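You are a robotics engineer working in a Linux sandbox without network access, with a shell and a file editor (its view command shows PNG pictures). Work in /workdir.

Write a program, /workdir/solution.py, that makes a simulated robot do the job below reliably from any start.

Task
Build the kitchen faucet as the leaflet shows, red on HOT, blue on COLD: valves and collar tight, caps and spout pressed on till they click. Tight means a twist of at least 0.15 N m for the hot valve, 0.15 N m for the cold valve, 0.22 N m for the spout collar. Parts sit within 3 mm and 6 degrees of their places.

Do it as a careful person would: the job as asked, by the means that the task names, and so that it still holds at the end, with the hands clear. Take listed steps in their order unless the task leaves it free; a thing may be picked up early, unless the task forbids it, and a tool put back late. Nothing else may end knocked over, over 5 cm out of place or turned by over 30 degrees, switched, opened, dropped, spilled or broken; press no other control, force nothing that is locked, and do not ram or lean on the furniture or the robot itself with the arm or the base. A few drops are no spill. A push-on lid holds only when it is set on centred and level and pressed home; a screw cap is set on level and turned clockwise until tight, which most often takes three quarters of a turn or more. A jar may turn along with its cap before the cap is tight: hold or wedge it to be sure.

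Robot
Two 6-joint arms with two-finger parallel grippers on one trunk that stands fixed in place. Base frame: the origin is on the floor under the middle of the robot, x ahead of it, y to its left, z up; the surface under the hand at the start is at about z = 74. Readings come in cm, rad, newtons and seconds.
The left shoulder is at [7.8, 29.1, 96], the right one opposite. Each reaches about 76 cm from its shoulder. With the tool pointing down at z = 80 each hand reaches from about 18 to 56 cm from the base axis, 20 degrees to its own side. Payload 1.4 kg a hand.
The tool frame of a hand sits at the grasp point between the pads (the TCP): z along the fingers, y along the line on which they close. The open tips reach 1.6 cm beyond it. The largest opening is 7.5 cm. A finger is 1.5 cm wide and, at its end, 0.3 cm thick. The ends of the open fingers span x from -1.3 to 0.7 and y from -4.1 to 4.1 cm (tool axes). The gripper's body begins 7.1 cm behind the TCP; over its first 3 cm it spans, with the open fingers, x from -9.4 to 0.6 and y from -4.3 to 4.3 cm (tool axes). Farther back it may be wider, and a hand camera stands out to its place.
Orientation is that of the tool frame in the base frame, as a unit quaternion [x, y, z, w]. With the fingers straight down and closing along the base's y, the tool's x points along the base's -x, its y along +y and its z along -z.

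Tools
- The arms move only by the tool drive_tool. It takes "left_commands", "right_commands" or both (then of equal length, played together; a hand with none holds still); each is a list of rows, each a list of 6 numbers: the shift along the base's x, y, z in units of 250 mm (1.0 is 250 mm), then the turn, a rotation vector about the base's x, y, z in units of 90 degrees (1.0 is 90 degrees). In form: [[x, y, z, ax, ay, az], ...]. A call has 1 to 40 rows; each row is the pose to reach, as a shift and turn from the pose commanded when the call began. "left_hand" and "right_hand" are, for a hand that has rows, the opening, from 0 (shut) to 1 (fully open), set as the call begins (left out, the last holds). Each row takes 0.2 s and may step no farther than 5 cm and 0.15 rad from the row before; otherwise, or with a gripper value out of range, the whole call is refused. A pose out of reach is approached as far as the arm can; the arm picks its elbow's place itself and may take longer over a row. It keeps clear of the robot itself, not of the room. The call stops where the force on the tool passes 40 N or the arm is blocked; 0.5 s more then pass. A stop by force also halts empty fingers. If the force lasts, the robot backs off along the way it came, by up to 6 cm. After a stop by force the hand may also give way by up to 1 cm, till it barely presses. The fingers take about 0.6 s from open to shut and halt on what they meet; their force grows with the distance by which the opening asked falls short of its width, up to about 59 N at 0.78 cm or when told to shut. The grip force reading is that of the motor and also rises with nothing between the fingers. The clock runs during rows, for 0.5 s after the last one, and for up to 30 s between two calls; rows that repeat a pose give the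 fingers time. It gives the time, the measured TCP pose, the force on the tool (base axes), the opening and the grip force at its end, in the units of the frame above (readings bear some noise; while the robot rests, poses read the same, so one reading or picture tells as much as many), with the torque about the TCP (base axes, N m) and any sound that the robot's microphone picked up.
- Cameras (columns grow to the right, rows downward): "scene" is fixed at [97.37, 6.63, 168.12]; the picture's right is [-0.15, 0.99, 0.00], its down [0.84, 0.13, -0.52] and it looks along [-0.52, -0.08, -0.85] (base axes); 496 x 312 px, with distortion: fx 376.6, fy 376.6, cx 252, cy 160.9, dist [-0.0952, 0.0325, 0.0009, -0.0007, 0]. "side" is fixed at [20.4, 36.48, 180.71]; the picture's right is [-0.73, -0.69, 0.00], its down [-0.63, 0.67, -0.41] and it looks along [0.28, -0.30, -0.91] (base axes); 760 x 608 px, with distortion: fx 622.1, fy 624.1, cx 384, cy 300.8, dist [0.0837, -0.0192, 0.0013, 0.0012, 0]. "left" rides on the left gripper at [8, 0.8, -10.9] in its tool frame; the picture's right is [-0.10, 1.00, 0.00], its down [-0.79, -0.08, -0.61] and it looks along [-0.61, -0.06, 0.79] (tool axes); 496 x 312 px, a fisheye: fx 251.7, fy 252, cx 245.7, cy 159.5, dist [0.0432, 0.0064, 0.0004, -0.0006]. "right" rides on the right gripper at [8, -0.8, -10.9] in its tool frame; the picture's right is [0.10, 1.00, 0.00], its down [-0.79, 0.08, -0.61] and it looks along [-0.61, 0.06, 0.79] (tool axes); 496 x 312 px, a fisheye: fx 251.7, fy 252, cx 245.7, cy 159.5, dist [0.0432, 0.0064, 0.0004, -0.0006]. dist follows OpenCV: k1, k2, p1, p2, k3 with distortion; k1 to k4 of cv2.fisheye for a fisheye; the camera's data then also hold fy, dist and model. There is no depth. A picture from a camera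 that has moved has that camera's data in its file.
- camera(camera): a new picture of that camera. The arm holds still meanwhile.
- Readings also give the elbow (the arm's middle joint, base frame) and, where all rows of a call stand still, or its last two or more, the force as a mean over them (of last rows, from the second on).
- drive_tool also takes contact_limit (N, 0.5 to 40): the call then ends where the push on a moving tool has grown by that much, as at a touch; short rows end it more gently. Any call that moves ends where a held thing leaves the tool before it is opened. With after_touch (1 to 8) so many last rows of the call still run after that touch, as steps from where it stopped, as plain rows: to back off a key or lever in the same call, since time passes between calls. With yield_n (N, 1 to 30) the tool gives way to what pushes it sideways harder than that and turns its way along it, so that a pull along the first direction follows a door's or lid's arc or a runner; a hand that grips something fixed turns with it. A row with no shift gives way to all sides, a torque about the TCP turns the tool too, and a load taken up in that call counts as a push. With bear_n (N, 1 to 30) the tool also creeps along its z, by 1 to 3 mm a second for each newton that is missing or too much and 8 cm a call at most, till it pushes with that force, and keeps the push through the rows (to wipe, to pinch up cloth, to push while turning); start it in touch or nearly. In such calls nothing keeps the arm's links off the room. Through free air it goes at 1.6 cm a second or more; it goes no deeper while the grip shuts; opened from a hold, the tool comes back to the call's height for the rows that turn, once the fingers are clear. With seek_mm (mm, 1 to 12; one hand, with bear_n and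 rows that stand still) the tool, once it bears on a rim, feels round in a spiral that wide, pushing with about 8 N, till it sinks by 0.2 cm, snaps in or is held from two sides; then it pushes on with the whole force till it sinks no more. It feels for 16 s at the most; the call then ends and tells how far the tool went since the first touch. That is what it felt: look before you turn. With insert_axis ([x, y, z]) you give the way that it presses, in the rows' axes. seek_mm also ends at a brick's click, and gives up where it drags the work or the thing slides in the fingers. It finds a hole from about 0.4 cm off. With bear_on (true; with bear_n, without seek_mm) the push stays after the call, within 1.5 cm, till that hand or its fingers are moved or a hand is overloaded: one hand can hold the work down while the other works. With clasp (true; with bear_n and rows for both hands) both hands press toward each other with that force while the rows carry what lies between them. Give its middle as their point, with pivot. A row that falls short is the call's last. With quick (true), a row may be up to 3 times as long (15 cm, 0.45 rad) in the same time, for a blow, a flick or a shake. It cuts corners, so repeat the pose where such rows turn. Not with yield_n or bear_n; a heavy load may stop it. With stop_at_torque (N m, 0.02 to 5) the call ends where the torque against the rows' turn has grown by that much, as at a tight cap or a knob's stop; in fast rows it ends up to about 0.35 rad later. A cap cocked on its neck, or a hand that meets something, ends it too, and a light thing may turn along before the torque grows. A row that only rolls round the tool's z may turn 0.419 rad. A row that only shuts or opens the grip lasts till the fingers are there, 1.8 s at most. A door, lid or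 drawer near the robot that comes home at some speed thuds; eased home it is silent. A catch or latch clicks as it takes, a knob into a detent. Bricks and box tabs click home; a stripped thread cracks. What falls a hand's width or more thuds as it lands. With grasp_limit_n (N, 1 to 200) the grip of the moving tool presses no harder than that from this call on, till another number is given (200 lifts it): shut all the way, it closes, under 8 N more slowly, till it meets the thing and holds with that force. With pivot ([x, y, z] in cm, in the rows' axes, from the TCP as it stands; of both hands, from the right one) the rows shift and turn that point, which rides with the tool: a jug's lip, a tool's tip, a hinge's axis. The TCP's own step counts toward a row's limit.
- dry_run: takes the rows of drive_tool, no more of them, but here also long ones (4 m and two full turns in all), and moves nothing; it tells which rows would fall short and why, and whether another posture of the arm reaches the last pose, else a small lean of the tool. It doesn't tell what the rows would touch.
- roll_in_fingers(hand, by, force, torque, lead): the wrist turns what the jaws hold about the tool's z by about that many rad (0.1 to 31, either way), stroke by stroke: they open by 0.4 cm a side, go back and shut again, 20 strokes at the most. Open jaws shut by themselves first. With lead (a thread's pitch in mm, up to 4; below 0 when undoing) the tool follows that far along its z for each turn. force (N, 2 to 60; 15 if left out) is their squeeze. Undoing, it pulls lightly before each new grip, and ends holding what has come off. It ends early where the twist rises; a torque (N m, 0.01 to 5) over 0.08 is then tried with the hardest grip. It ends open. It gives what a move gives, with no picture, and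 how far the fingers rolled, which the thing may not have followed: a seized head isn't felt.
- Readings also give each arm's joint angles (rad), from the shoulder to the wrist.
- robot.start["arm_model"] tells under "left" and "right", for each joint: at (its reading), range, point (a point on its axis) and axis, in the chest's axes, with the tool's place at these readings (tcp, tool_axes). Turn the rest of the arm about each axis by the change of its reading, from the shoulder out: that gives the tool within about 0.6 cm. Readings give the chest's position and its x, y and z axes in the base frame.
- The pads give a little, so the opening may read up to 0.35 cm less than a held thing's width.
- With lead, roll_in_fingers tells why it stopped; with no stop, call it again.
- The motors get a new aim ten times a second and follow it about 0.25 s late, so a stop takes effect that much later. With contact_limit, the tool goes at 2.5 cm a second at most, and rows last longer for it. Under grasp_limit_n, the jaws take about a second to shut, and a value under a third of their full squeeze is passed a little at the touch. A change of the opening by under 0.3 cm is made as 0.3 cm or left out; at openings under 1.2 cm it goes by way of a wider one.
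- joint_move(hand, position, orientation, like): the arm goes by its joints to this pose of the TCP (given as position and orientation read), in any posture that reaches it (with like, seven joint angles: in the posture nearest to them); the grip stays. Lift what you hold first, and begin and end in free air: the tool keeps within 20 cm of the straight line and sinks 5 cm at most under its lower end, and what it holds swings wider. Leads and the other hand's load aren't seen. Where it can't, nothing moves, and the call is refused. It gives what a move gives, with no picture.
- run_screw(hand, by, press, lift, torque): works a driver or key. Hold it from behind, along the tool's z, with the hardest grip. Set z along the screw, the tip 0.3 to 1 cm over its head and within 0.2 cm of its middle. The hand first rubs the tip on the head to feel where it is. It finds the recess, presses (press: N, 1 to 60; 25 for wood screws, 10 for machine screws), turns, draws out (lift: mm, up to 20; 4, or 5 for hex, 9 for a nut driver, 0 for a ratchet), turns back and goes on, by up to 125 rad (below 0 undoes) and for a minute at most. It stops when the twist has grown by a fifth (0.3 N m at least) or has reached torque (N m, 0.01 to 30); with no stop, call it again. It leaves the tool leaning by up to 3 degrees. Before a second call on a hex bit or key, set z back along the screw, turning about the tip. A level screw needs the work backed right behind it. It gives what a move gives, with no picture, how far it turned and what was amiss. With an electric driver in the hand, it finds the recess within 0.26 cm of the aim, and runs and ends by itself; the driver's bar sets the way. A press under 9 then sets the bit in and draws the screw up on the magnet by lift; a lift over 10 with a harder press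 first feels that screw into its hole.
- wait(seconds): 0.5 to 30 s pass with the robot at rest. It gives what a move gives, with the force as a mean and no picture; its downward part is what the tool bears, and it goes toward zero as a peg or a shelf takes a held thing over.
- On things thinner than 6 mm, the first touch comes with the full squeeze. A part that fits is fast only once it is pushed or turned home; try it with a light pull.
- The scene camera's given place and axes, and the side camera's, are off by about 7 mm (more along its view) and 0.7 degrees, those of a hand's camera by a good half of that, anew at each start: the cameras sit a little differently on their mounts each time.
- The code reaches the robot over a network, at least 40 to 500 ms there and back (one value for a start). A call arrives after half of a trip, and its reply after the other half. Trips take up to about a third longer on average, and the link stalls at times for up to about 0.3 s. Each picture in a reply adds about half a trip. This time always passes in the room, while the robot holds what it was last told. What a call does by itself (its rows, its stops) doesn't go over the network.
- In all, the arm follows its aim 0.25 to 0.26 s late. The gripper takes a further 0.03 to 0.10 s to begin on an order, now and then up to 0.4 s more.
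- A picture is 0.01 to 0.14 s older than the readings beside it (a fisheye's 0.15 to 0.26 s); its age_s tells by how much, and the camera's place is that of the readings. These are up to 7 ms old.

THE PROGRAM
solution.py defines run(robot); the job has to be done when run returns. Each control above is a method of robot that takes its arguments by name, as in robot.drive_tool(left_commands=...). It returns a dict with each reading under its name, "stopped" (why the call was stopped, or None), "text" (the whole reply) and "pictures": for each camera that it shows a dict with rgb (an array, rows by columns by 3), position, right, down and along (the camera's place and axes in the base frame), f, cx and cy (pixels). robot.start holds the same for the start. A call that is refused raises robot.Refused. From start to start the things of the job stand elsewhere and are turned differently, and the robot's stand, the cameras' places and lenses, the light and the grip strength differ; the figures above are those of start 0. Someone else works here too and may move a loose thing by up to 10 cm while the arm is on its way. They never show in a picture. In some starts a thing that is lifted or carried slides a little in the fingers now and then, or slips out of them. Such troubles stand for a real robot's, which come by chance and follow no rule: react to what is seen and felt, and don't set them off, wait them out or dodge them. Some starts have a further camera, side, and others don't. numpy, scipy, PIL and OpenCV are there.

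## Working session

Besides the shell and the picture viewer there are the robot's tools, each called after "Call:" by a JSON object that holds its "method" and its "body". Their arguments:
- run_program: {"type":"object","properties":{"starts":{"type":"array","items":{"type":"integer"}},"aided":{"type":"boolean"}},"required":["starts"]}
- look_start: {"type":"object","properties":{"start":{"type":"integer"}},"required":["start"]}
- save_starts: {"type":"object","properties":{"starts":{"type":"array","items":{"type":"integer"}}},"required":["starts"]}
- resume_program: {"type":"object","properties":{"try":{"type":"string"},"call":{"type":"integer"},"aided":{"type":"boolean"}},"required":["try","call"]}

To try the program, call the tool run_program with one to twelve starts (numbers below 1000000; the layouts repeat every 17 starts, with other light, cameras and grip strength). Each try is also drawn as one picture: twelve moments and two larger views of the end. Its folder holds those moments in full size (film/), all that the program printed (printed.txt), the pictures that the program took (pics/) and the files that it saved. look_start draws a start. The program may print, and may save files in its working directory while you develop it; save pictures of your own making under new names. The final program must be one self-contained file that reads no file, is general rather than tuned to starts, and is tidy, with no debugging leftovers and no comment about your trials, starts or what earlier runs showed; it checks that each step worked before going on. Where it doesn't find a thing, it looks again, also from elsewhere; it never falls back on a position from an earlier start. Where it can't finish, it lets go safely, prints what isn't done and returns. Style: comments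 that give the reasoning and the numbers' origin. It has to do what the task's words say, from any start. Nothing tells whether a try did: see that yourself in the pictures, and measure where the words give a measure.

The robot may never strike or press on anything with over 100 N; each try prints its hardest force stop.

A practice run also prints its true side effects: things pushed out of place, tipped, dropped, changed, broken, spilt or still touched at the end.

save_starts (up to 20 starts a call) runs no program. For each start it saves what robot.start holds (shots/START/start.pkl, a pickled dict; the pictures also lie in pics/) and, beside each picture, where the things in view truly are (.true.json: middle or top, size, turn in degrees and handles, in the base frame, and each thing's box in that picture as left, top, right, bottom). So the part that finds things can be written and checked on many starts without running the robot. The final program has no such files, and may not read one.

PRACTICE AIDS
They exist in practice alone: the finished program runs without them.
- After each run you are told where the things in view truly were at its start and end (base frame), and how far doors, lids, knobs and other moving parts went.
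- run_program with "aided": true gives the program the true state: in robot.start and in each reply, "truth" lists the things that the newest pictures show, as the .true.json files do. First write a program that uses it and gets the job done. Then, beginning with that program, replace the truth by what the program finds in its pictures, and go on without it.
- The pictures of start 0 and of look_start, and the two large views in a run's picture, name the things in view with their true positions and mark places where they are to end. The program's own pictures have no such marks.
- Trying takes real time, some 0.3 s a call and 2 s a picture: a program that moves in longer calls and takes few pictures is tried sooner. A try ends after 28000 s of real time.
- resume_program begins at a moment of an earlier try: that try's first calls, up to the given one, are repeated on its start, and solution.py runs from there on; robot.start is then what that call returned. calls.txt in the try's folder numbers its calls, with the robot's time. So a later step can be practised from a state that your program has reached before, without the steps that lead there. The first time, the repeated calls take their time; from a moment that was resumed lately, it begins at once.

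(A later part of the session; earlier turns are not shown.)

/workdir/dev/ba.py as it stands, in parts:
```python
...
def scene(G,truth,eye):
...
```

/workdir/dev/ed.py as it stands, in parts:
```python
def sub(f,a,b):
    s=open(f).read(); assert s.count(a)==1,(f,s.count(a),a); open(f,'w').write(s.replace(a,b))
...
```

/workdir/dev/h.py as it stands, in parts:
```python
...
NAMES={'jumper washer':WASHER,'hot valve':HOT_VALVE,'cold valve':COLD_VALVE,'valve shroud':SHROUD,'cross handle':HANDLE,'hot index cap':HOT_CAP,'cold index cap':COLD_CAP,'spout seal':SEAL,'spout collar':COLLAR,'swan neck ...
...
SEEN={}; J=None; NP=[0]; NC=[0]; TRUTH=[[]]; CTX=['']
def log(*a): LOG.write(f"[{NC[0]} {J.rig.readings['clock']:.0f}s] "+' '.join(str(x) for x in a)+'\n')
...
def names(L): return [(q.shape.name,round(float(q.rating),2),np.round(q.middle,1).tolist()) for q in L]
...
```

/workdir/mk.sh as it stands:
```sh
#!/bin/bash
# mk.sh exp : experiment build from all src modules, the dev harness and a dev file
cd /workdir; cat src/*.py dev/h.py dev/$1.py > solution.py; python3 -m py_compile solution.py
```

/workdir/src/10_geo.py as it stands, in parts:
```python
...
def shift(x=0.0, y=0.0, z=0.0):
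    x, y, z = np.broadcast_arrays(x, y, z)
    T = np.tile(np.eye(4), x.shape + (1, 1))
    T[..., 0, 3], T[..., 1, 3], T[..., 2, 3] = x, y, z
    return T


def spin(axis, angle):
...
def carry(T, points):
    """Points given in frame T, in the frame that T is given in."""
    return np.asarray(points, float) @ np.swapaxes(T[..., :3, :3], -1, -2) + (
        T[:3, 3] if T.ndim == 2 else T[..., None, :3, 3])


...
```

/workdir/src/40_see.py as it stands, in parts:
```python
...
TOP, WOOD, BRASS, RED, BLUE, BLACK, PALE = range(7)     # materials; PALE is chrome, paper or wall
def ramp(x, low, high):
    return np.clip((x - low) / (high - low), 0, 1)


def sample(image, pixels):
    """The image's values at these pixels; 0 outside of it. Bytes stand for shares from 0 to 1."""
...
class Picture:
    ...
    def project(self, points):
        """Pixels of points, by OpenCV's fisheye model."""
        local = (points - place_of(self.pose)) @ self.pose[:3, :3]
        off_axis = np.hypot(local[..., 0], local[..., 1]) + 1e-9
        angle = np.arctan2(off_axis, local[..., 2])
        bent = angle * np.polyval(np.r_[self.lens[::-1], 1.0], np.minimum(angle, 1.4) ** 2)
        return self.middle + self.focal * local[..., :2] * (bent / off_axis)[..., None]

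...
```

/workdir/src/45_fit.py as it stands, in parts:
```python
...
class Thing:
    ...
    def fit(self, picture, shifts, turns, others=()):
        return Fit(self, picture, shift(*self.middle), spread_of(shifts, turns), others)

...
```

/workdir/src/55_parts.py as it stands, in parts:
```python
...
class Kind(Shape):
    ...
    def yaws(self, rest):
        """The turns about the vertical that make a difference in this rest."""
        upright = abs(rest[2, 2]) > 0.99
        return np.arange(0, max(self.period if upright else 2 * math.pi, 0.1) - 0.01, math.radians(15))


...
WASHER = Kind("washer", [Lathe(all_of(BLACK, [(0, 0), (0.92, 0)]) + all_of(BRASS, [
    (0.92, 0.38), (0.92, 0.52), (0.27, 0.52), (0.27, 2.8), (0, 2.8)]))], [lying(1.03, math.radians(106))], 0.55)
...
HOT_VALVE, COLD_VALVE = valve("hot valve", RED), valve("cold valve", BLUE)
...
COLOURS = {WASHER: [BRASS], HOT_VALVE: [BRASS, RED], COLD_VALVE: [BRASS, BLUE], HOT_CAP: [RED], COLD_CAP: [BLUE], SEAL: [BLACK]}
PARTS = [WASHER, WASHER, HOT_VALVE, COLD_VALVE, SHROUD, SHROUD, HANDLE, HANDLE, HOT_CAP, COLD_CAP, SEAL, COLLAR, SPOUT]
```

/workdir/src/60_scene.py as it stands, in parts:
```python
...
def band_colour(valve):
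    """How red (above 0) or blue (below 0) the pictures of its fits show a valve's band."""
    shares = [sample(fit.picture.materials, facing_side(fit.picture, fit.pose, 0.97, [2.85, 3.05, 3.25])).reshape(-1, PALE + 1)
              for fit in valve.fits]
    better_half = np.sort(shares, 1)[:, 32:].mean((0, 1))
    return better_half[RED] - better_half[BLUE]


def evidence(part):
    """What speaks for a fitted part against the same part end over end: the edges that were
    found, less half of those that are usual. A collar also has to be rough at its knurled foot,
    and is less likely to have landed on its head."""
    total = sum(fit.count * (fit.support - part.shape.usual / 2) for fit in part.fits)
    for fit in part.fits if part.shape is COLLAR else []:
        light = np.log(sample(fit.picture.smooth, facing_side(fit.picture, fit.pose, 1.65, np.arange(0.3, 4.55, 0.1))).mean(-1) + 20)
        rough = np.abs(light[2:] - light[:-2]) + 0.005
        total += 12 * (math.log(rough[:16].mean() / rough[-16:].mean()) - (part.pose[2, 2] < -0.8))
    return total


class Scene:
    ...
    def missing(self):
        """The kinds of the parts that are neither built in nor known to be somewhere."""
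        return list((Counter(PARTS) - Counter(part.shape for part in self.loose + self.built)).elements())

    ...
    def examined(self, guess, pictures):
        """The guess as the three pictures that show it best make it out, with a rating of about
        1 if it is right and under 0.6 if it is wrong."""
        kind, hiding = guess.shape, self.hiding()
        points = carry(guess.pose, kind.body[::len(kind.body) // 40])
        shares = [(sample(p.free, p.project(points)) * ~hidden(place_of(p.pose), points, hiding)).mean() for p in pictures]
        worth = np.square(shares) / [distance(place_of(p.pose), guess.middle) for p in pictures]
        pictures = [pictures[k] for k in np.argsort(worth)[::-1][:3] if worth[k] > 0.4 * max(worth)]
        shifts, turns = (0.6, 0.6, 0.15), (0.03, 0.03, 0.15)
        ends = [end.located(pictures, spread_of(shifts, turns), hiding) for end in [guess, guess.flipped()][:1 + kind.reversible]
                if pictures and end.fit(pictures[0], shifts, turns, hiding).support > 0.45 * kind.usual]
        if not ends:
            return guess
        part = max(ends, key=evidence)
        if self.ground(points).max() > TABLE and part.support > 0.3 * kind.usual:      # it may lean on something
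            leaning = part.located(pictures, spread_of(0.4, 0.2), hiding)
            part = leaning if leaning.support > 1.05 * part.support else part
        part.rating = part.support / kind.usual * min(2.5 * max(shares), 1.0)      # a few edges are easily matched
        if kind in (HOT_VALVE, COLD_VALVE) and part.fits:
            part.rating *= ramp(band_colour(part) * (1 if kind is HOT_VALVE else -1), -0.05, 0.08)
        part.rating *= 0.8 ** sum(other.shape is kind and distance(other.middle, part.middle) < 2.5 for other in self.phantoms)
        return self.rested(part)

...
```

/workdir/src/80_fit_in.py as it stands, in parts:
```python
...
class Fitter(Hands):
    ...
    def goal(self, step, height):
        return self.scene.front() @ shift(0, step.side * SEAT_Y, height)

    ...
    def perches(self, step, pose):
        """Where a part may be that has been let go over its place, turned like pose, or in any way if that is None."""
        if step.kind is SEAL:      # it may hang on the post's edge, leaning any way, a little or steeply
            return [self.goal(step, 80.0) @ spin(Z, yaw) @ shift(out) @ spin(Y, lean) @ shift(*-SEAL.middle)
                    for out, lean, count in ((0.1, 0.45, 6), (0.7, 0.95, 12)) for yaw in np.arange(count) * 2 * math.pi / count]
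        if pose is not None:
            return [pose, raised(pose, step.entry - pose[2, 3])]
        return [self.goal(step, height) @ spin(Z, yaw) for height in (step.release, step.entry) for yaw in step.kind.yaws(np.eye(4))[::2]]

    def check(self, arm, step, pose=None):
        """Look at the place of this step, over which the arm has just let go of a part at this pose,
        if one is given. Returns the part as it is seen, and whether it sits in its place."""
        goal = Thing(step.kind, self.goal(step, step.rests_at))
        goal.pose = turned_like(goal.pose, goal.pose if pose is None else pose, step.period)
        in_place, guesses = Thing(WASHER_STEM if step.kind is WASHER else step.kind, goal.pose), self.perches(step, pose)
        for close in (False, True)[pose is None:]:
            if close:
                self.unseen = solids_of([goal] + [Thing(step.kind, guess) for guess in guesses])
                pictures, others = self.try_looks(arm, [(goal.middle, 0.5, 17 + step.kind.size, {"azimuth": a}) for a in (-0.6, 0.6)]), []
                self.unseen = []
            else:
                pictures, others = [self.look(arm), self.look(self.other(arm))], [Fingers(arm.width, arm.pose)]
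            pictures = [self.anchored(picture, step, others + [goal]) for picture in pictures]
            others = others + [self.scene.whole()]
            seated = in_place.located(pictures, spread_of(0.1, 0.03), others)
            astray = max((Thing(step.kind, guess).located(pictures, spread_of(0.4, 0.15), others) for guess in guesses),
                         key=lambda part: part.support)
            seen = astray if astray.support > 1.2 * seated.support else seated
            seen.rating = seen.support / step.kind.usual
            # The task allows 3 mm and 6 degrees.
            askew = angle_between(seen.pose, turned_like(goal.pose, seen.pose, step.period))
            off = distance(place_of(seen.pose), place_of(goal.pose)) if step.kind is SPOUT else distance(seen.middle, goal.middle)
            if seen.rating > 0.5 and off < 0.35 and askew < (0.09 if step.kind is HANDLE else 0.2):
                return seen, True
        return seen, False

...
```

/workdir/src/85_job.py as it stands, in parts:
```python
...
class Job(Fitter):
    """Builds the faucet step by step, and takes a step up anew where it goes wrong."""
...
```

```bash
cd /workdir && cat src/40_see.py dev/h.py dev/g3.py dev/g7.py dev/g9.py dev/ed.py; sed -n 1,60p src/10_geo.py
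```

```text
# ------------------------------------------------------------------ pictures

CAMERA_PITCH = math.radians(37.6)    # the hand cameras look this far off the fingers' direction
TOP, WOOD, BRASS, RED, BLUE, BLACK, PALE = range(7)     # materials; PALE is chrome, paper or wall


def ramp(x, low, high):
    return np.clip((x - low) / (high - low), 0, 1)


def sample(image, pixels):
    """The image's values at these pixels; 0 outside of it. Bytes stand for shares from 0 to 1."""
    shape = pixels.shape[:-1] + image.shape[2:]
    if not pixels.size:
        return np.zeros(shape, np.float32)
    grid = pixels.astype(np.float32).reshape(-1, pixels.shape[-2], 2)
    values = cv2.remap(image, grid[..., 0], grid[..., 1], cv2.INTER_LINEAR).reshape(shape)
    return values / np.float32(255) if image.dtype == np.uint8 else values


class Picture:
    """A picture of a hand camera, with where that camera was."""

    def __init__(self, arm, data):
        self.arm, self.opening, self.read_tool = arm, arm.width, arm.read_pose()
        self.rgb = np.asarray(data["rgb"])
        self.focal, self.middle = np.array([data["f"], data["fy"]]), np.array([data["cx"], data["cy"]])
        self.lens = np.asarray(data["dist"], float)
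        self.reckon()

    @property
    def smooth(self):
        return cv2.GaussianBlur(self.rgb.astype(np.float32), (0, 0), 0.6)

    def reckon(self):
        """Work out the camera's pose from the arm's readings; play is how good that is (cm)."""
        self.put(self.arm.to_true(self.read_tool) @ self.arm.mount, 0.12)
        self.free, self.plain = self.hand_masks()

    def put(self, pose, play):
        self.pose, self.play, self.tool = pose, play, pose @ inverse(self.arm.mount)
        self.own_hand = [Fingers(self.opening, self.tool)]

    def project(self, points):
        """Pixels of points, by OpenCV's fisheye model."""
        local = (points - place_of(self.pose)) @ self.pose[:3, :3]
        off_axis = np.hypot(local[..., 0], local[..., 1]) + 1e-9
        angle = np.arctan2(off_axis, local[..., 2])
        bent = angle * np.polyval(np.r_[self.lens[::-1], 1.0], np.minimum(angle, 1.4) ** 2)
        return self.middle + self.focal * local[..., :2] * (bent / off_axis)[..., None]

    def hand_masks(self):
        """Two masks: 0 where the hand's own fingers and body are, and 0 where their edges are."""
        free, plain = np.full((2,) + self.rgb.shape[:2], 255, np.uint8)
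        body = [(FINGER_NEAR_EDGE, y, -6.0) for y in np.linspace(-6.5, 6.5, 8)] + [(-9, 14, -9), (-9, -14, -9)]
        outlines = [np.round(self.project(carry(self.tool, piece))).astype(np.int32)
                    for piece in [body] + Fingers(self.opening).outlines]
        for outline in outlines:
            cv2.fillPoly(free, [outline], 0.0)
        cv2.polylines(cv2.fillPoly(plain, outlines[:1], 0.0), outlines, False, 0.0)
        return [cv2.erode(mask, np.ones((size, size)), borderValue=0) for mask, size in ((free, 5), (plain, 3))]

    def without(self, clouds):
        """A copy in which the outline round each cloud of points doesn't count."""
        self.materials
        other = copy.copy(self)
        other.free = self.free.copy()
        for cloud in clouds:
            cv2.fillConvexPoly(other.free, cv2.convexHull(np.round(self.project(cloud)).astype(np.int32)), 0.0)
        return other

    def materials(self):
        """How much each pixel looks like each material.

        Ratios of the colour channels don't change in shadows, and taken against those of the
        blue table they don't change with the camera's colour cast either."""
        logs = np.log(self.smooth + 4)
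        warm = logs[..., 0] - logs[..., 2]
        green = logs[..., 1] - (logs[..., 0] + logs[..., 2]) / 2
        light = logs.mean(2)
        seen = self.free > 0
        table = seen & (warm < np.percentile(warm[seen], 3) + 0.15)
        warm, green, light = (c - np.median(c[table]) for c in (warm, green, light))
        coloured = ramp(warm, 0.5, 0.9)
        brass = ramp(green, 0.1, 0.25) * coloured
        red = ramp(-green, 0.2, 0.45) * ramp(warm, 0.3, 0.7)
        blue = ramp(-warm, 0.25, 0.55)
        black = ramp(-light, 0.6, 1.1) * (1 - np.maximum(coloured, blue))
        top = (1 - ramp(np.abs(warm), 0.1, 0.25)) * (1 - black) * (1 - ramp(light, 0.35, 0.6))
        wood = coloured * (1 - np.maximum(brass, red))
        pale = ramp(1 - top - black - blue - cv2.dilate(coloured, np.ones((3, 3))), 0, 1) * ramp(light, -0.5, -0.1)
        return (255 * np.dstack([top, wood, brass, red, blue, black, pale])).astype(np.uint8)


def viewpoint(arm, target, azimuth, slant, away):
    """Tool poses whose camera sees target from that side, slant off the vertical and away cm off.

    The target comes into the picture's upper part, which the fingers leave free."""
    tool = pointing(azimuth, slant - CAMERA_PITCH + 0.38)
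    camera = target - away * pointing(azimuth, slant)[..., :3, 2]
    return shift(*np.moveaxis(camera - place_of(tool @ arm.mount), -1, 0)) @ tool

# ---------------------------------------------------------------- dev harness
import os,pickle,time,traceback,resource
np.set_printoptions(precision=2,suppress=True,linewidth=200)
START=int(os.getcwd().split('start')[-1]); LOG=open('log.txt','w',buffering=1)
NAMES={'jumper washer':WASHER,'hot valve':HOT_VALVE,'cold valve':COLD_VALVE,'valve shroud':SHROUD,'cross handle':HANDLE,'hot index cap':HOT_CAP,'cold index cap':COLD_CAP,'spout seal':SEAL,'spout collar':COLLAR,'swan neck spout':SPOUT}
BY={k.name:k for k in PARTS}
FAU=[(53.5,0),(48.5,0),(38.5,-5),(43.5,-5),(43.5,5),(53.5,-5),(53.5,5),(43.5,-5),(38.5,5),(53.5,5),(48.5,5),(53.5,0),(53.5,5),(53.5,-5),(43.5,0),(43.5,0),(53.5,5)][START%17]
SEEN={}; J=None; NP=[0]; NC=[0]; TRUTH=[[]]; CTX=['']
def log(*a): LOG.write(f"[{NC[0]} {J.rig.readings['clock']:.0f}s] "+' '.join(str(x) for x in a)+'\n')
def pack(t): return t and (t.shape.name,t.pose)
def state(j):
    s=j.scene
    return dict(cal={a.name:(a.errors,a.fingertips) for a in j.arms},held={a.name:pack(a.held) for a in j.arms},scene=s and (s.faucet.pose,s.spout_board,s.valve_board,s.leaflet,[pack(q) for q in s.loose],[pack(q) for q in s.built],s.hot_is_left))
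def restore(j,d):
    for a in j.arms: a.errors,a.fingertips=d['cal'][a.name]
    F,sb,vb,lf,L,B,h=d['scene']; s=j.scene=Scene(F); s.spout_board,s.valve_board,s.leaflet,s.hot_is_left=sb,vb,lf,h
    s.loose=[Thing(BY[n],T) for n,T in L]; [setattr(q,'rating',.9) for q in s.loose]; s.built=[Thing(BY[n],T) for n,T in B]
def versus(q):
    "estimate minus truth of the middle, in the true frame"
    G=shift(*FAU)@inverse(J.scene.faucet.pose); m=carry(G,q.middle); c=[t for t in TRUTH[0] if NAMES.get(t['name']) is q.shape]
    if not c: return 'no truth'
    t=min(c,key=lambda t:distance(t['centre'],m)); return f"err {m-t['centre']} tilt {math.degrees(math.acos(np.clip(q.pose[2,2],-1,1))):.0f}/{t['tilt']} true {t['centre']} yaw {t['yaw']}"
_call=Rig.call
def call(s,name,**k):
    r=_call(s,name,**k); NC[0]+=1
    if name=='camera':
        NP[0]+=1; TRUTH[0]=r.get('truth') or []; SEEN.update({(t['name'],k):t for t in TRUTH[0] if t['name'] in NAMES for k in [[u for u in TRUTH[0] if u['name']==t['name']].index(t)]}); p=dict(r['pictures'][k['camera']]); p['rgb']=cv2.imencode('.png',p['rgb'])[1]
        pickle.dump(dict(cam=k['camera'],tag=CTX[0],n=NP[0],call=NC[0],pic=p,r={a:b for a,b in s.readings.items() if a not in('pictures','text','arm_model','truth')},truth=r.get('truth'),state=state(J)),open(f'snap{NP[0]:04d}.pkl','wb'))
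    else:
        x=[l for l in r['text'].split('\n') if 'heard' in l or 'reach' in l]
        if x or (r['stopped'] and 'asked' not in r['stopped']): log('   !',r['stopped'],*[l[:200] for l in x])
    return r
Rig.call=call
def traced(cls,name,show):
    f=getattr(cls,name)
    def g(s,*a,**k):
        old=CTX[0]; CTX[0]=name
        try: r=f(s,*a,**k)
        except Setback as e: log('  ',name,'SETBACK',e); raise
        finally: CTX[0]=old
        x=show(s,r,*a,**k)
        if x: log('  ',name,x)
        return r
    setattr(cls,name,g)
def tl(T): return round(math.degrees(math.acos(np.clip(-T[2,2],-1,1))))
def sup(q): return ' '.join(f'{f.support:.2f}/{f.count}' for f in q.fits)
def names(L): return [(q.shape.name,round(float(q.rating),2),np.round(q.middle,1).tolist()) for q in L]
traced(Job,'next_move',lambda s,m,part,step,*a,**k: f"{part.shape.name} "+('NONE' if m.arm is None else f"{m.arm.name} grip {HANDLING[part.shape].grips.index(m.grip)} cost {m.cost:.1f} tilt {tl(m.pick)}>{tl(m.put)} from {part.middle} rest {None if m.rest is None else (place_of(m.rest),upright(m.rest))}"))
traced(Job,'inspect',lambda s,r,part,arm: f"pic {NP[0]} {r[0].rating:.2f} {sup(r[0])} moved {r[0].middle-part.middle} {versus(r[0])}")
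_search=Job.search; WHOLE=[0]; MAXWHOLE=[2]
def search(s,p,near=None,**k):
    if near is None and NP[0]>40:
        WHOLE[0]+=1
        if WHOLE[0]>MAXWHOLE[0]: raise Defeat('dev: too many searches')
    before=list(s.scene.loose); m=[x.name for x in s.scene.missing()]; CTX[0]='search'; _search(s,p,near,**k)
    log(f"   search pic {NP[0]} for {m} near {near} {k} found {names([q for q in s.scene.loose if q not in before])} truth",[(t['name'],t['centre'],t['tilt']) for t in SEEN.values() if NAMES[t['name']].name in m])
Job.search=search
traced(Job,'take',lambda s,r,m,part,p: f"pic {NP[0]} {SUP[0][-1]} width {m.arm.width} force {m.arm.reading('grasp_force')} hold {place_of(m.arm.held.pose)}")
traced(Job,'set_down',lambda s,r,*a: 'ok')
traced(Job,'lay_aside',lambda s,r,*a: 'ok')
traced(Job,'measure',lambda s,r,arm,step,**k: f"pic {NP[0]} d {r:.2f} off {s.sideways(arm,step)[:2]} z {arm.holding().pose[2,3]:.2f} hold {place_of(arm.held.pose)} {SUP[0][-1-bool(k.get('may_have_slid')):]} {versus(arm.holding())}")
traced(Job,'check',lambda s,r,arm,step,p=None: f"pic {NP[0]} {'BLIND ' if p is None else ''}{r[1]} rating {r[0].rating:.2f} {sup(r[0])} off {place_of(r[0].pose)-place_of(s.goal(step,step.release if step.twist else step.seated))} {versus(Thing(step.kind,r[0].pose))}")
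traced(Job,'strokes',lambda s,r,*a: f"{r[0].name} {np.array(r[1:])}")
traced(Job,'screw',lambda s,r,*a: f"tight")
traced(Job,'insert',lambda s,r,*a: None)
traced(Job,'holds_twist',lambda s,r,arm,c,t: f"{r} need {t:.2f} {TR[-6:]}")
traced(Job,'approach',lambda s,r,arm,g: not r and f"FAILED {place_of(arm.pose)-place_of(g)}")
SUP=[[]]; TR=[]; _loc=Thing.located
def located(s,*a,**k):
    r=_loc(s,*a,**k); SUP[0]=(SUP[0]+[sup(r)])[-4:]; return r
Thing.located=located
TRACE=open('trace.pkl','wb'); SINK=[None]; _send=Arm.send
def send(s,poses,**k):
    a0=s.aim; r=_send(s,poses,**k)
    pickle.dump(dict(n=NC[0],ctx=CTX[0],arm=s.name,a0=a0,aim=poses[-1],rows=len(poses),k=k,ok=r,read=s.read_pose(),true=s.pose,q=s.reading('joint angles'),f=s.reading('force'),t=s.reading('ft_torque'),w=s.width,clock=s.rig.readings['clock']),TRACE); TRACE.flush()
    TR.append(s.reading('ft_torque')[2])
    if SINK[0] is not None: SINK[0].append(f"{zof(s):.2f}/{s.reading('force')[2]:.0f}")
    if 'stop_at_torque' in k: STROKES.append(f"{'' if r else '!'}{s.reading('ft_torque')[2]:.2f}/{s.reading('force')[2]:.0f}/{s.pose[2,3]:.2f}/{s.width}")
    return r
STROKES=[]; _screw=Job.screw
def screw(s,*a):
    try: return _screw(s,*a)
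    finally: log('     strokes',*STROKES); STROKES.clear()
Job.screw=screw
def zof(a): return a.holding().pose[2,3] if a.held else carry(a.pose,[.13,0,TIP])[2]
Arm.send=send; _sink=Job.sink
def sink(s,arm,depth,push,*a,**k):
    SINK[0]=[f"{zof(arm):.2f}/{arm.reading('force')[2]:.0f}"]
    try: return _sink(s,arm,depth,push,*a,**k)
    finally: log(f'   sink {depth:.2f} {push}',*(SINK[0] if len(SINK[0])<14 else SINK[0][:3]+['..']+SINK[0][-10:]),'' if arm.held is None else f'foot {place_of(inverse(s.scene.faucet.pose)@arm.holding().pose)[:2]}'); SINK[0]=None
Job.sink=sink; _do=Job.do
def do(s,step): log('STEP',step.name); return _do(s,step)
Job.do=do
_print=print
def print(*a): log('>>',*a); _print(*[str(x)[:90] for x in a])
_survey=Job.survey; FRESH=[False]
def survey(j):
    f=f'/workdir/v/cache{START}.pkl'
    if os.path.exists(f) and not FRESH[0]: return restore(j,pickle.load(open(f,'rb')))
    _survey(j); log('survey',NP[0],'faucet',j.scene.faucet.pose[:2,3]-FAU,j.scene.hot_is_left,'missing',[k.name for k in j.scene.missing()],'cpu',round(time.process_time()))
    log('loose',[(q.shape.name,round(float(q.rating),2)) for q in j.scene.loose])
    pickle.dump(state(j),open(f,'wb'))
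Job.survey=survey; _init=Job.__init__
def init(j,robot):
    global J
    pickle.dump(dict(robot.start),open('start.pkl','wb')); _init(j,robot); J=j
Job.__init__=init
def begin(robot): j=Job(robot); j.survey(); return j
def guarded(f):
    def run(robot):
        try: f(robot)
        except Exception: x=traceback.format_exc(); log(x); _print(x[-200:])
        log('END cpu',round(time.process_time()),'MB',resource.getrusage(0).ru_maxrss//1024,'pics',NP[0])
    return run
traced(Job,'ease_down',lambda s,r,step,seal: f"{r.name} high {-unit(seal.pose[:3,2]*[1,1,0])} tool y {r.pose[:3,1]} tilt {tl(r.pose)}")
_press=Job.press
def press(s,arm,push):
    SINK[0]=[f"{zof(arm):.2f}/{arm.reading('force')[2]:.0f}"]; c=s.rig.clicks
    try: return _press(s,arm,push)
    finally: log(f'   press {push} click {s.rig.clicks-c}',*(SINK[0] if len(SINK[0])<16 else SINK[0][:4]+['..']+SINK[0][-11:]),f'foot {place_of(inverse(s.scene.faucet.pose)@arm.holding().pose)[:2]}'); SINK[0]=None
Job.press=press
_sq=Job.square_up
def square_up(s,step,spout):
    _tl=Job.try_looks
    def tlk(s,*a):
        y=math.degrees(heading((inverse(s.goal(step,0))@spout.pose)[:,0])); r=_tl(s,*a)
        log('   square: believed',round(y,1),'pics',NP[0],'truth',[(t['yaw'],t['centre']) for t in TRUTH[0] if 'swan' in t['name']]); return r
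    Job.try_looks=tlk; CTX[0]='square'
    try: return _sq(s,step,spout)
    finally: Job.try_looks=_tl; log('   square end',round(math.degrees(heading((inverse(s.goal(step,0))@spout.pose)[:,0])),1),SUP[0][-1])
Job.square_up=square_up
FRESH[0]=True
run=guarded(run)

# the whole job; about half of the parts are let go on their way, to practise the recovery
FRESH[0]=True; MAXWHOLE[0]=6
RNG=np.random.default_rng(START); DROP={s:RNG.random()<0.55 and s.kind is not SPOUT for s in STEPS}; _go=Job.go
def go(s,arm,goal,*a,**k):
    if arm.held is not None and s.current is not None and arm.held.shape is s.current.kind and DROP[s.current] and CTX[0]!='lay_aside':
        DROP[s.current]=False
        pts=carry(arm.held.pose,arm.held.shape.points[::3]); poses,lack=route(arm,arm.pose,goal,s.solids(arm),np.c_[pts,np.full(len(pts),.3)],s.scene.hazard)
        n=max(1,min(len(poses)-1,int(len(poses)*RNG.uniform(0.1,0.95))))
        arm.drive(poses[:n],step=1.8,turn=.14); arm.hold_still(3,opening=min(arm.width+2.5,7.5)); arm.slipped=True
        log('dev drop at',arm.holding().middle); raise Setback('dev drop '+s.current.name)
    return _go(s,arm,goal,*a,**k)
Job.go=go
run=guarded(run)

# parts are let go low over the faucet, and pictures are taken from all round
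def run(robot):
    j=begin(robot); rng=np.random.default_rng(START); s=j.scene
    order=[0,2,3,8,9,1,4,6,10,11]; p=np.array([3,3,3,2,2,2,1,1.5,1,1.]); 
    for k in rng.choice(order,4,replace=False,p=p/p.sum()):
        step=STEPS[k]
        try:
            j.unseen=[]; move=j.fetch(step); a=move.arm
            j.unseen=[block(s.faucet.pose,5,15,0,82.5)]
            part=a.holding(); low=carry(part.pose,part.shape.body)[:,2].min(); low=min(low,lowest_tip(a.side,a.width+2.5,a.pose))
            best=None
            at=carry(s.faucet.pose,(rng.uniform(-3,2),rng.uniform(-12,12),83.0))
            puts=np.array([shift(*at)@spin(Z,yaw)@shift(*-part.middle[:2],-low)@a.pose for yaw in np.radians(np.arange(-180,180,20))])
            c=strain(a,puts,7.5,j.solids(a))+0.2*angle_between(puts,a.pose)
            if c.min()>30: j.lay_aside(a); j.recover(); continue
            j.go(a,puts[c.argmin()]); log('drop',step.name,a.holding().middle); a.hold_still(4,opening=min(a.width+2.5,7.5)); a.held=None
            a.nudge(5*UP)
            j.unseen=[block(s.faucet.pose,40,50,0,81),block(s.faucet.pose,7,17,0,87)]
            pics=[]; n0=NP[0]
            for arm in (a,j.other(a)):
                for az,sl in ((-0.9,0.7),(0,0.1),(0.9,0.6)):
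                    CTX[0]='stray'; pics+=j.try_looks(arm,[(carry(s.faucet.pose,[(0,arm.side*y,80) for y in (-6,4,14)]),sl,23,{'azimuth':az*arm.side,'unlike':pics})])
            log('STRAY',step.kind.name,n0+1,NP[0],[(t['name'],t['centre'],t['tilt']) for t in SEEN.values() if NAMES[t['name']] is step.kind])
        except (Setback,Defeat) as e:
            log('fail',e)
            for a in j.arms:
                if a.held is not None and (a.slipped or a.width<EMPTY): a.held=None; a.slipped=False; a.nudge(3*UP)
                elif a.held is not None: j.lay_aside(a); s.lost=[]
run=guarded(run)
def sub(f,a,b):
    s=open(f).read(); assert s.count(a)==1,(f,s.count(a),a); open(f,'w').write(s.replace(a,b))
def between(f,a,b,new):
    s=open(f).read(); i=s.index(a); j=s.index(b,i); open(f,'w').write(s[:i]+new+s[j:])
import contextlib
import copy
import functools
import itertools
import math
from collections import Counter

import cv2
import numpy as np
from scipy import ndimage
from scipy.optimize import least_squares
from scipy.spatial.transform import Rotation

TABLE = 74.0
UP = np.array([0.0, 0.0, 1.0])
X, Y, Z = 0, 1, 2


# ------------------------------------------------------------------ poses
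# A pose is a 4 x 4 matrix. Most helpers also take stacks of them.

def unit(v):
    v = np.asarray(v, float)
    return v / (np.linalg.norm(v, axis=-1, keepdims=True) + 1e-12)


def beyond(v, slack):
    """The vector, shortened by slack."""
    return unit(v) * max(np.linalg.norm(v) - slack, 0.0)


def shift(x=0.0, y=0.0, z=0.0):
    x, y, z = np.broadcast_arrays(x, y, z)
    T = np.tile(np.eye(4), x.shape + (1, 1))
    T[..., 0, 3], T[..., 1, 3], T[..., 2, 3] = x, y, z
    return T


def spin(axis, angle):
    angle = np.asarray(angle, float)
    T = np.tile(np.eye(4), angle.shape + (1, 1))
    i, j = (axis + 1) % 3, (axis + 2) % 3
    T[..., i, i] = T[..., j, j] = np.cos(angle)
    T[..., j, i], T[..., i, j] = np.sin(angle), -np.sin(angle)
    return T


def frame(position, rotvec=(0.0, 0.0, 0.0)):
    T = shift(*np.moveaxis(position, -1, 0))
    T[..., :3, :3] = Rotation.from_rotvec(np.array(rotvec, float)).as_matrix()
    return T


def place_of(T):
    return T[..., :3, 3]


def rotvec_between(A, B):
    """The turn, about the base's axes, that takes pose A to pose B."""
    return Rotation.from_matrix(B[..., :3, :3] @ np.swapaxes(A[..., :3, :3], -1, -2)).as_rotvec()
```

```bash
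cd /workdir && python3 - <<'E'
exec(open('dev/ed.py').read())
sub('src/40_see.py','''        self.materials
        other = copy.copy(self)
        other.free = self.free.copy()
''','''        other = copy.copy(self)
        other.materials, other.free = self.materials, self.free.copy()
''')
sub('src/60_scene.py','''def evidence(part):''','''def true_to_colour(part):
    """How far, from 0 to 1, the pictures of its fits bear out a part's colour where its edges can't
    tell: the valves differ only by their bands, and a brass seat has the outline of a chrome shroud."""
    kind = part.shape
    if part.fits and kind in (HOT_VALVE, COLD_VALVE):
        return ramp(band_colour(part) * (1 if kind is HOT_VALVE else -1), -0.05, 0.08)
    if part.fits and kind in PARTS and kind not in COLOURS:
        shares = [sample(fit.picture.materials, fit.picture.project(carry(fit.pose, kind.points)))[:, BRASS] for fit in part.fits]
        return 1 - ramp(np.mean(shares), 0.15, 0.3)
    return 1.0


def evidence(part):''')
sub('src/60_scene.py','''        if kind in (HOT_VALVE, COLD_VALVE) and part.fits:
            part.rating *= ramp(band_colour(part) * (1 if kind is HOT_VALVE else -1), -0.05, 0.08)
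''','''        part.rating *= true_to_colour(part)
''')
sub('src/80_fit_in.py','''        return [self.goal(step, height) @ spin(Z, yaw) for height in (step.release, step.entry) for yaw in step.kind.yaws(np.eye(4))[::2]]
''','''        upright = [self.goal(step, height) @ spin(Z, yaw) for height in (step.release, step.entry) for yaw in step.kind.yaws(np.eye(4))[::2]]
        on_rim = [self.goal(step, step.entry) @ spin(Z, yaw) @ shift(0.9) for yaw in np.arange(6) * math.pi / 3]
        return upright + on_rim * (step.kind is WASHER)
''')
sub('src/80_fit_in.py','''            seen.rating = seen.support / step.kind.usual
''','''            seen.rating = seen.support / step.kind.usual
            if pose is None:      # with no word from the hand, the pictures have to be the surer
                seen.rating *= 0.8 * true_to_colour(seen)
''')
E
grep -n "upright" src/*.py | head; cat dev/par.sh; cat dev/t6.py
```

```text
src/45_fit.py:5:BORE, MIRROR = 7, 8      # two more: the dark inside of a hole, and chrome that shows the table when upright
src/45_fit.py:90:    """An upright piece with flat sides; its corners are given anticlockwise."""
src/55_parts.py:58:        upright = abs(rest[2, 2]) > 0.99
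src/55_parts.py:59:        return np.arange(0, max(self.period if upright else 2 * math.pi, 0.1) - 0.01, math.radians(15))
src/65_grips.py:99:def upright(pose):
src/65_grips.py:168:            # With the fingers nearly upright the push goes straight through the grip. Leaning
src/65_grips.py:190:            most = int((self.handling.lean if upright(rest) else 3 * TILT_STEP) / TILT_STEP + 0.1)
src/65_grips.py:203:        askews = (0.0,) if upright(pose) else np.radians([0, 15, -15, 30, -30])
src/65_grips.py:207:                 for rest in self.kind.rests if not upright(rest)]
src/80_fit_in.py:197:        upright = [self.goal(step, height) @ spin(Z, yaw) for height in (step.release, step.entry) for yaw in step.kind.yaws(np.eye(4))[::2]]
(OMP_NUM_THREADS=1 python3 - "range(0,${2:-12},2)" < dev/$1.py > /tmp/a.txt 2>&1 &  OMP_NUM_THREADS=1 python3 - "range(1,${2:-12},2)" < dev/$1.py > /tmp/b.txt 2>&1; wait); cat /tmp/a.txt /tmp/b.txt
from dv import *
FXY=pickle.load(open('v/ref.pkl','rb'))[0]
for i in eval(sys.argv[1]):
    A,P=load(f'018_start{i}'); P=[p for p in P if p.tag!='narrow']; TT=truths(P); t0=time.time(); S,mis=calib(A,P); t1=time.time()
    S.find_fixtures(P); S.find_parts(P,S.table_span()); L=S.loose; t2=time.time()
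    def report():
        G=shift(*FXY[i])@inverse(S.faucet.pose); line=''
        for t in TT:
            if t['name'] not in KN: continue
            c=[q for q in L if q.shape is KN[t['name']]]; q=min(c,key=lambda q:distance(carry(G,q.middle),t['centre'])) if c else None
            d=distance(carry(G,q.middle),t['centre']) if q else 99; dt=np.degrees(math.acos(np.clip(q.pose[2,2],-1,1)))-t['tilt'] if q else 0
            line+=f"{KN[t['name']].name[:6]} "+(f"{q.rating:.2f}/{d:.1f}"+(f'/T{dt:.0f}' if abs(dt)>6 else '') if d<2 else 'MISSING')+' '
        print('  ',line,len(L))
    print(i,len(mis),np.median(mis).round(1),'t',round(t1-t0),round(t2-t1)); report()
```

```bash
cd /workdir && python3 - <<'E'
exec(open('dev/ed.py').read())
sub('src/80_fit_in.py','        upright = [self.goal','        in_line = [self.goal')
sub('src/80_fit_in.py','return upright + on_rim','return in_line + on_rim')
open('dev/h.py','a').write('''
_shove=Job.shove
def shove(s,part,most):
    m0=part.middle; CTX[0]='shove'; r=_shove(s,part,most); log('   shove',part.shape.name,'most',round(most,1),r,'pic',NP[0],'from',m0,'by',part.middle-m0); return r
Job.shove=shove
_sf=Job.search_faucet
def search_faucet(s):
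    before=list(s.scene.loose); m=[x.name for x in s.scene.missing()]; CTX[0]='faucet'; _sf(s)
    log(f"   search_faucet pic {NP[0]} for {m} found {names([q for q in s.scene.loose if q not in before])} truth",[(t['name'],t['centre'],t['tilt']) for t in SEEN.values() if NAMES[t['name']].name in m])
Job.search_faucet=search_faucet
''')
sub('dev/h.py','cost {m.cost:.1f} tilt','cost {m.cost:.1f} risk {m.risk:.1f} tilt')
E
./mk.sh g3; time sh dev/par.sh t6
```

```text
0 23 0.7 t 6 23
   washer 1.07/0.2 shroud 0.84/0.2 handle 0.93/0.3 washer 0.95/0.4 shroud 0.96/0.3 handle 1.00/0.1 seal 1.19/0.2 hot va 1.10/0.2 hot ca 1.10/0.1 cold v 0.93/0.2 cold c 1.02/0.1 collar 0.85/0.4 spout 1.06/0.6  13
2 24 0.5 t 6 25
   washer 1.02/0.1 shroud 0.98/0.3 handle 1.27/0.1 washer 1.12/0.1 shroud 1.18/0.1 handle 0.98/0.4 seal 1.02/0.0 hot va 0.97/0.4 hot ca 0.98/0.2 cold v 1.00/0.1 cold c 1.01/0.2 collar 0.90/0.2 spout 1.01/0.1  13
4 24 0.6 t 6 23
   washer 0.82/0.1 shroud 0.83/0.8 handle 1.01/0.1 washer 0.70/0.3 shroud 1.19/0.2 handle 0.98/0.1 seal 1.15/0.1 hot va 0.94/0.2 hot ca 0.98/0.1 cold v 0.99/0.2 cold c 0.90/0.1 collar 1.03/0.1 spout 1.08/0.1  13
6 21 0.6 t 6 23
   washer 0.93/0.1 shroud 0.82/0.2 handle 0.97/0.1 washer 1.11/0.3 shroud 1.01/0.3 handle 0.97/0.2 seal 1.01/0.5 hot va 1.17/0.2 hot ca 0.90/0.3 cold v 1.04/0.1 cold c 0.95/0.2 collar 0.89/0.2 spout 1.09/0.2  13
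8 24 0.6 t 6 23
   washer 0.91/0.2 shroud 0.84/0.5 handle 0.65/0.2 washer 0.83/0.3 shroud 1.11/0.2 handle 1.10/0.1 seal 1.19/0.1 hot va 0.91/0.2 hot ca 1.06/0.1 cold v 0.91/0.3 cold c 0.68/0.5 collar MISSING spout 0.98/0.2  13
10 24 0.6 t 6 24
   washer 0.85/0.7 shroud 1.02/0.3 handle 1.22/0.2 washer 0.88/0.3 shroud 1.10/0.2 handle 0.90/0.2 seal 1.00/0.8 hot va 0.92/0.2 hot ca 1.08/0.1 cold v 1.06/0.1 cold c 1.00/0.6 collar 1.01/0.1 spout 1.03/0.2  13
1 18 0.6 t 6 21
   washer 0.88/0.2 shroud 0.96/0.3 handle 0.96/0.3 washer 1.09/0.2 shroud 0.84/0.4 handle 1.18/0.3 seal 1.08/0.1 hot va 1.20/0.1 hot ca 1.00/0.1 cold v MISSING cold c 0.65/0.1 collar 0.76/0.3 spout 0.99/0.1  12
3 25 0.6 t 6 23
   washer 0.78/0.3 shroud 1.22/0.1 handle 0.92/0.1 washer 0.98/0.1 shroud 0.91/0.2 handle 1.12/0.1 seal 0.98/0.0 hot va 0.84/0.5 hot ca 0.92/0.2 cold v 0.66/0.4 cold c 0.96/0.1 collar 0.95/0.3 spout 0.87/0.0  13
5 16 0.7 t 5 20
   washer 1.01/0.3 shroud 1.09/0.3 handle 0.99/0.6 washer 1.06/0.1 shroud 0.89/0.2 handle 0.91/0.2 seal 0.77/0.1 hot va 1.13/0.1 hot ca 0.79/0.3 cold v 0.98/0.3 cold c 0.63/0.1 collar 0.86/0.2 spout 0.88/0.6  13
7 25 0.6 t 6 24
   washer 0.99/0.3 shroud 1.27/0.2 handle 1.38/0.1 washer 1.07/0.3 shroud 0.84/0.1 handle 0.99/0.3 seal 1.23/0.4 hot va 1.13/0.3 hot ca 1.02/0.4 cold v 1.00/0.4 cold c 1.02/0.3 collar 0.87/0.0 spout 0.88/0.2  13
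9 16 0.7 t 6 23
   washer 1.14/0.1 shroud 1.25/0.2 handle 1.35/0.2 washer 0.73/0.4 shroud 1.02/0.1 handle MISSING seal 1.27/0.3 hot va 1.13/0.2 hot ca 0.99/0.1 cold v 0.78/0.3 cold c 1.08/0.2 collar 0.76/0.0 spout 0.92/0.2  12
11 23 0.6 t 6 24
   washer 1.08/0.1 shroud 1.08/0.3 handle 0.92/0.5 washer 0.73/0.1 shroud 1.10/0.1 handle 0.95/0.2 seal 0.67/1.1/T-13 hot va 1.05/0.4 hot ca 1.11/0.3 cold v 0.90/0.5 cold c 0.90/0.2 collar 1.13/0.3 spout 0.88/0.2  13
real	2m56.467s
user	5m42.955s
sys	0m1.083s
```

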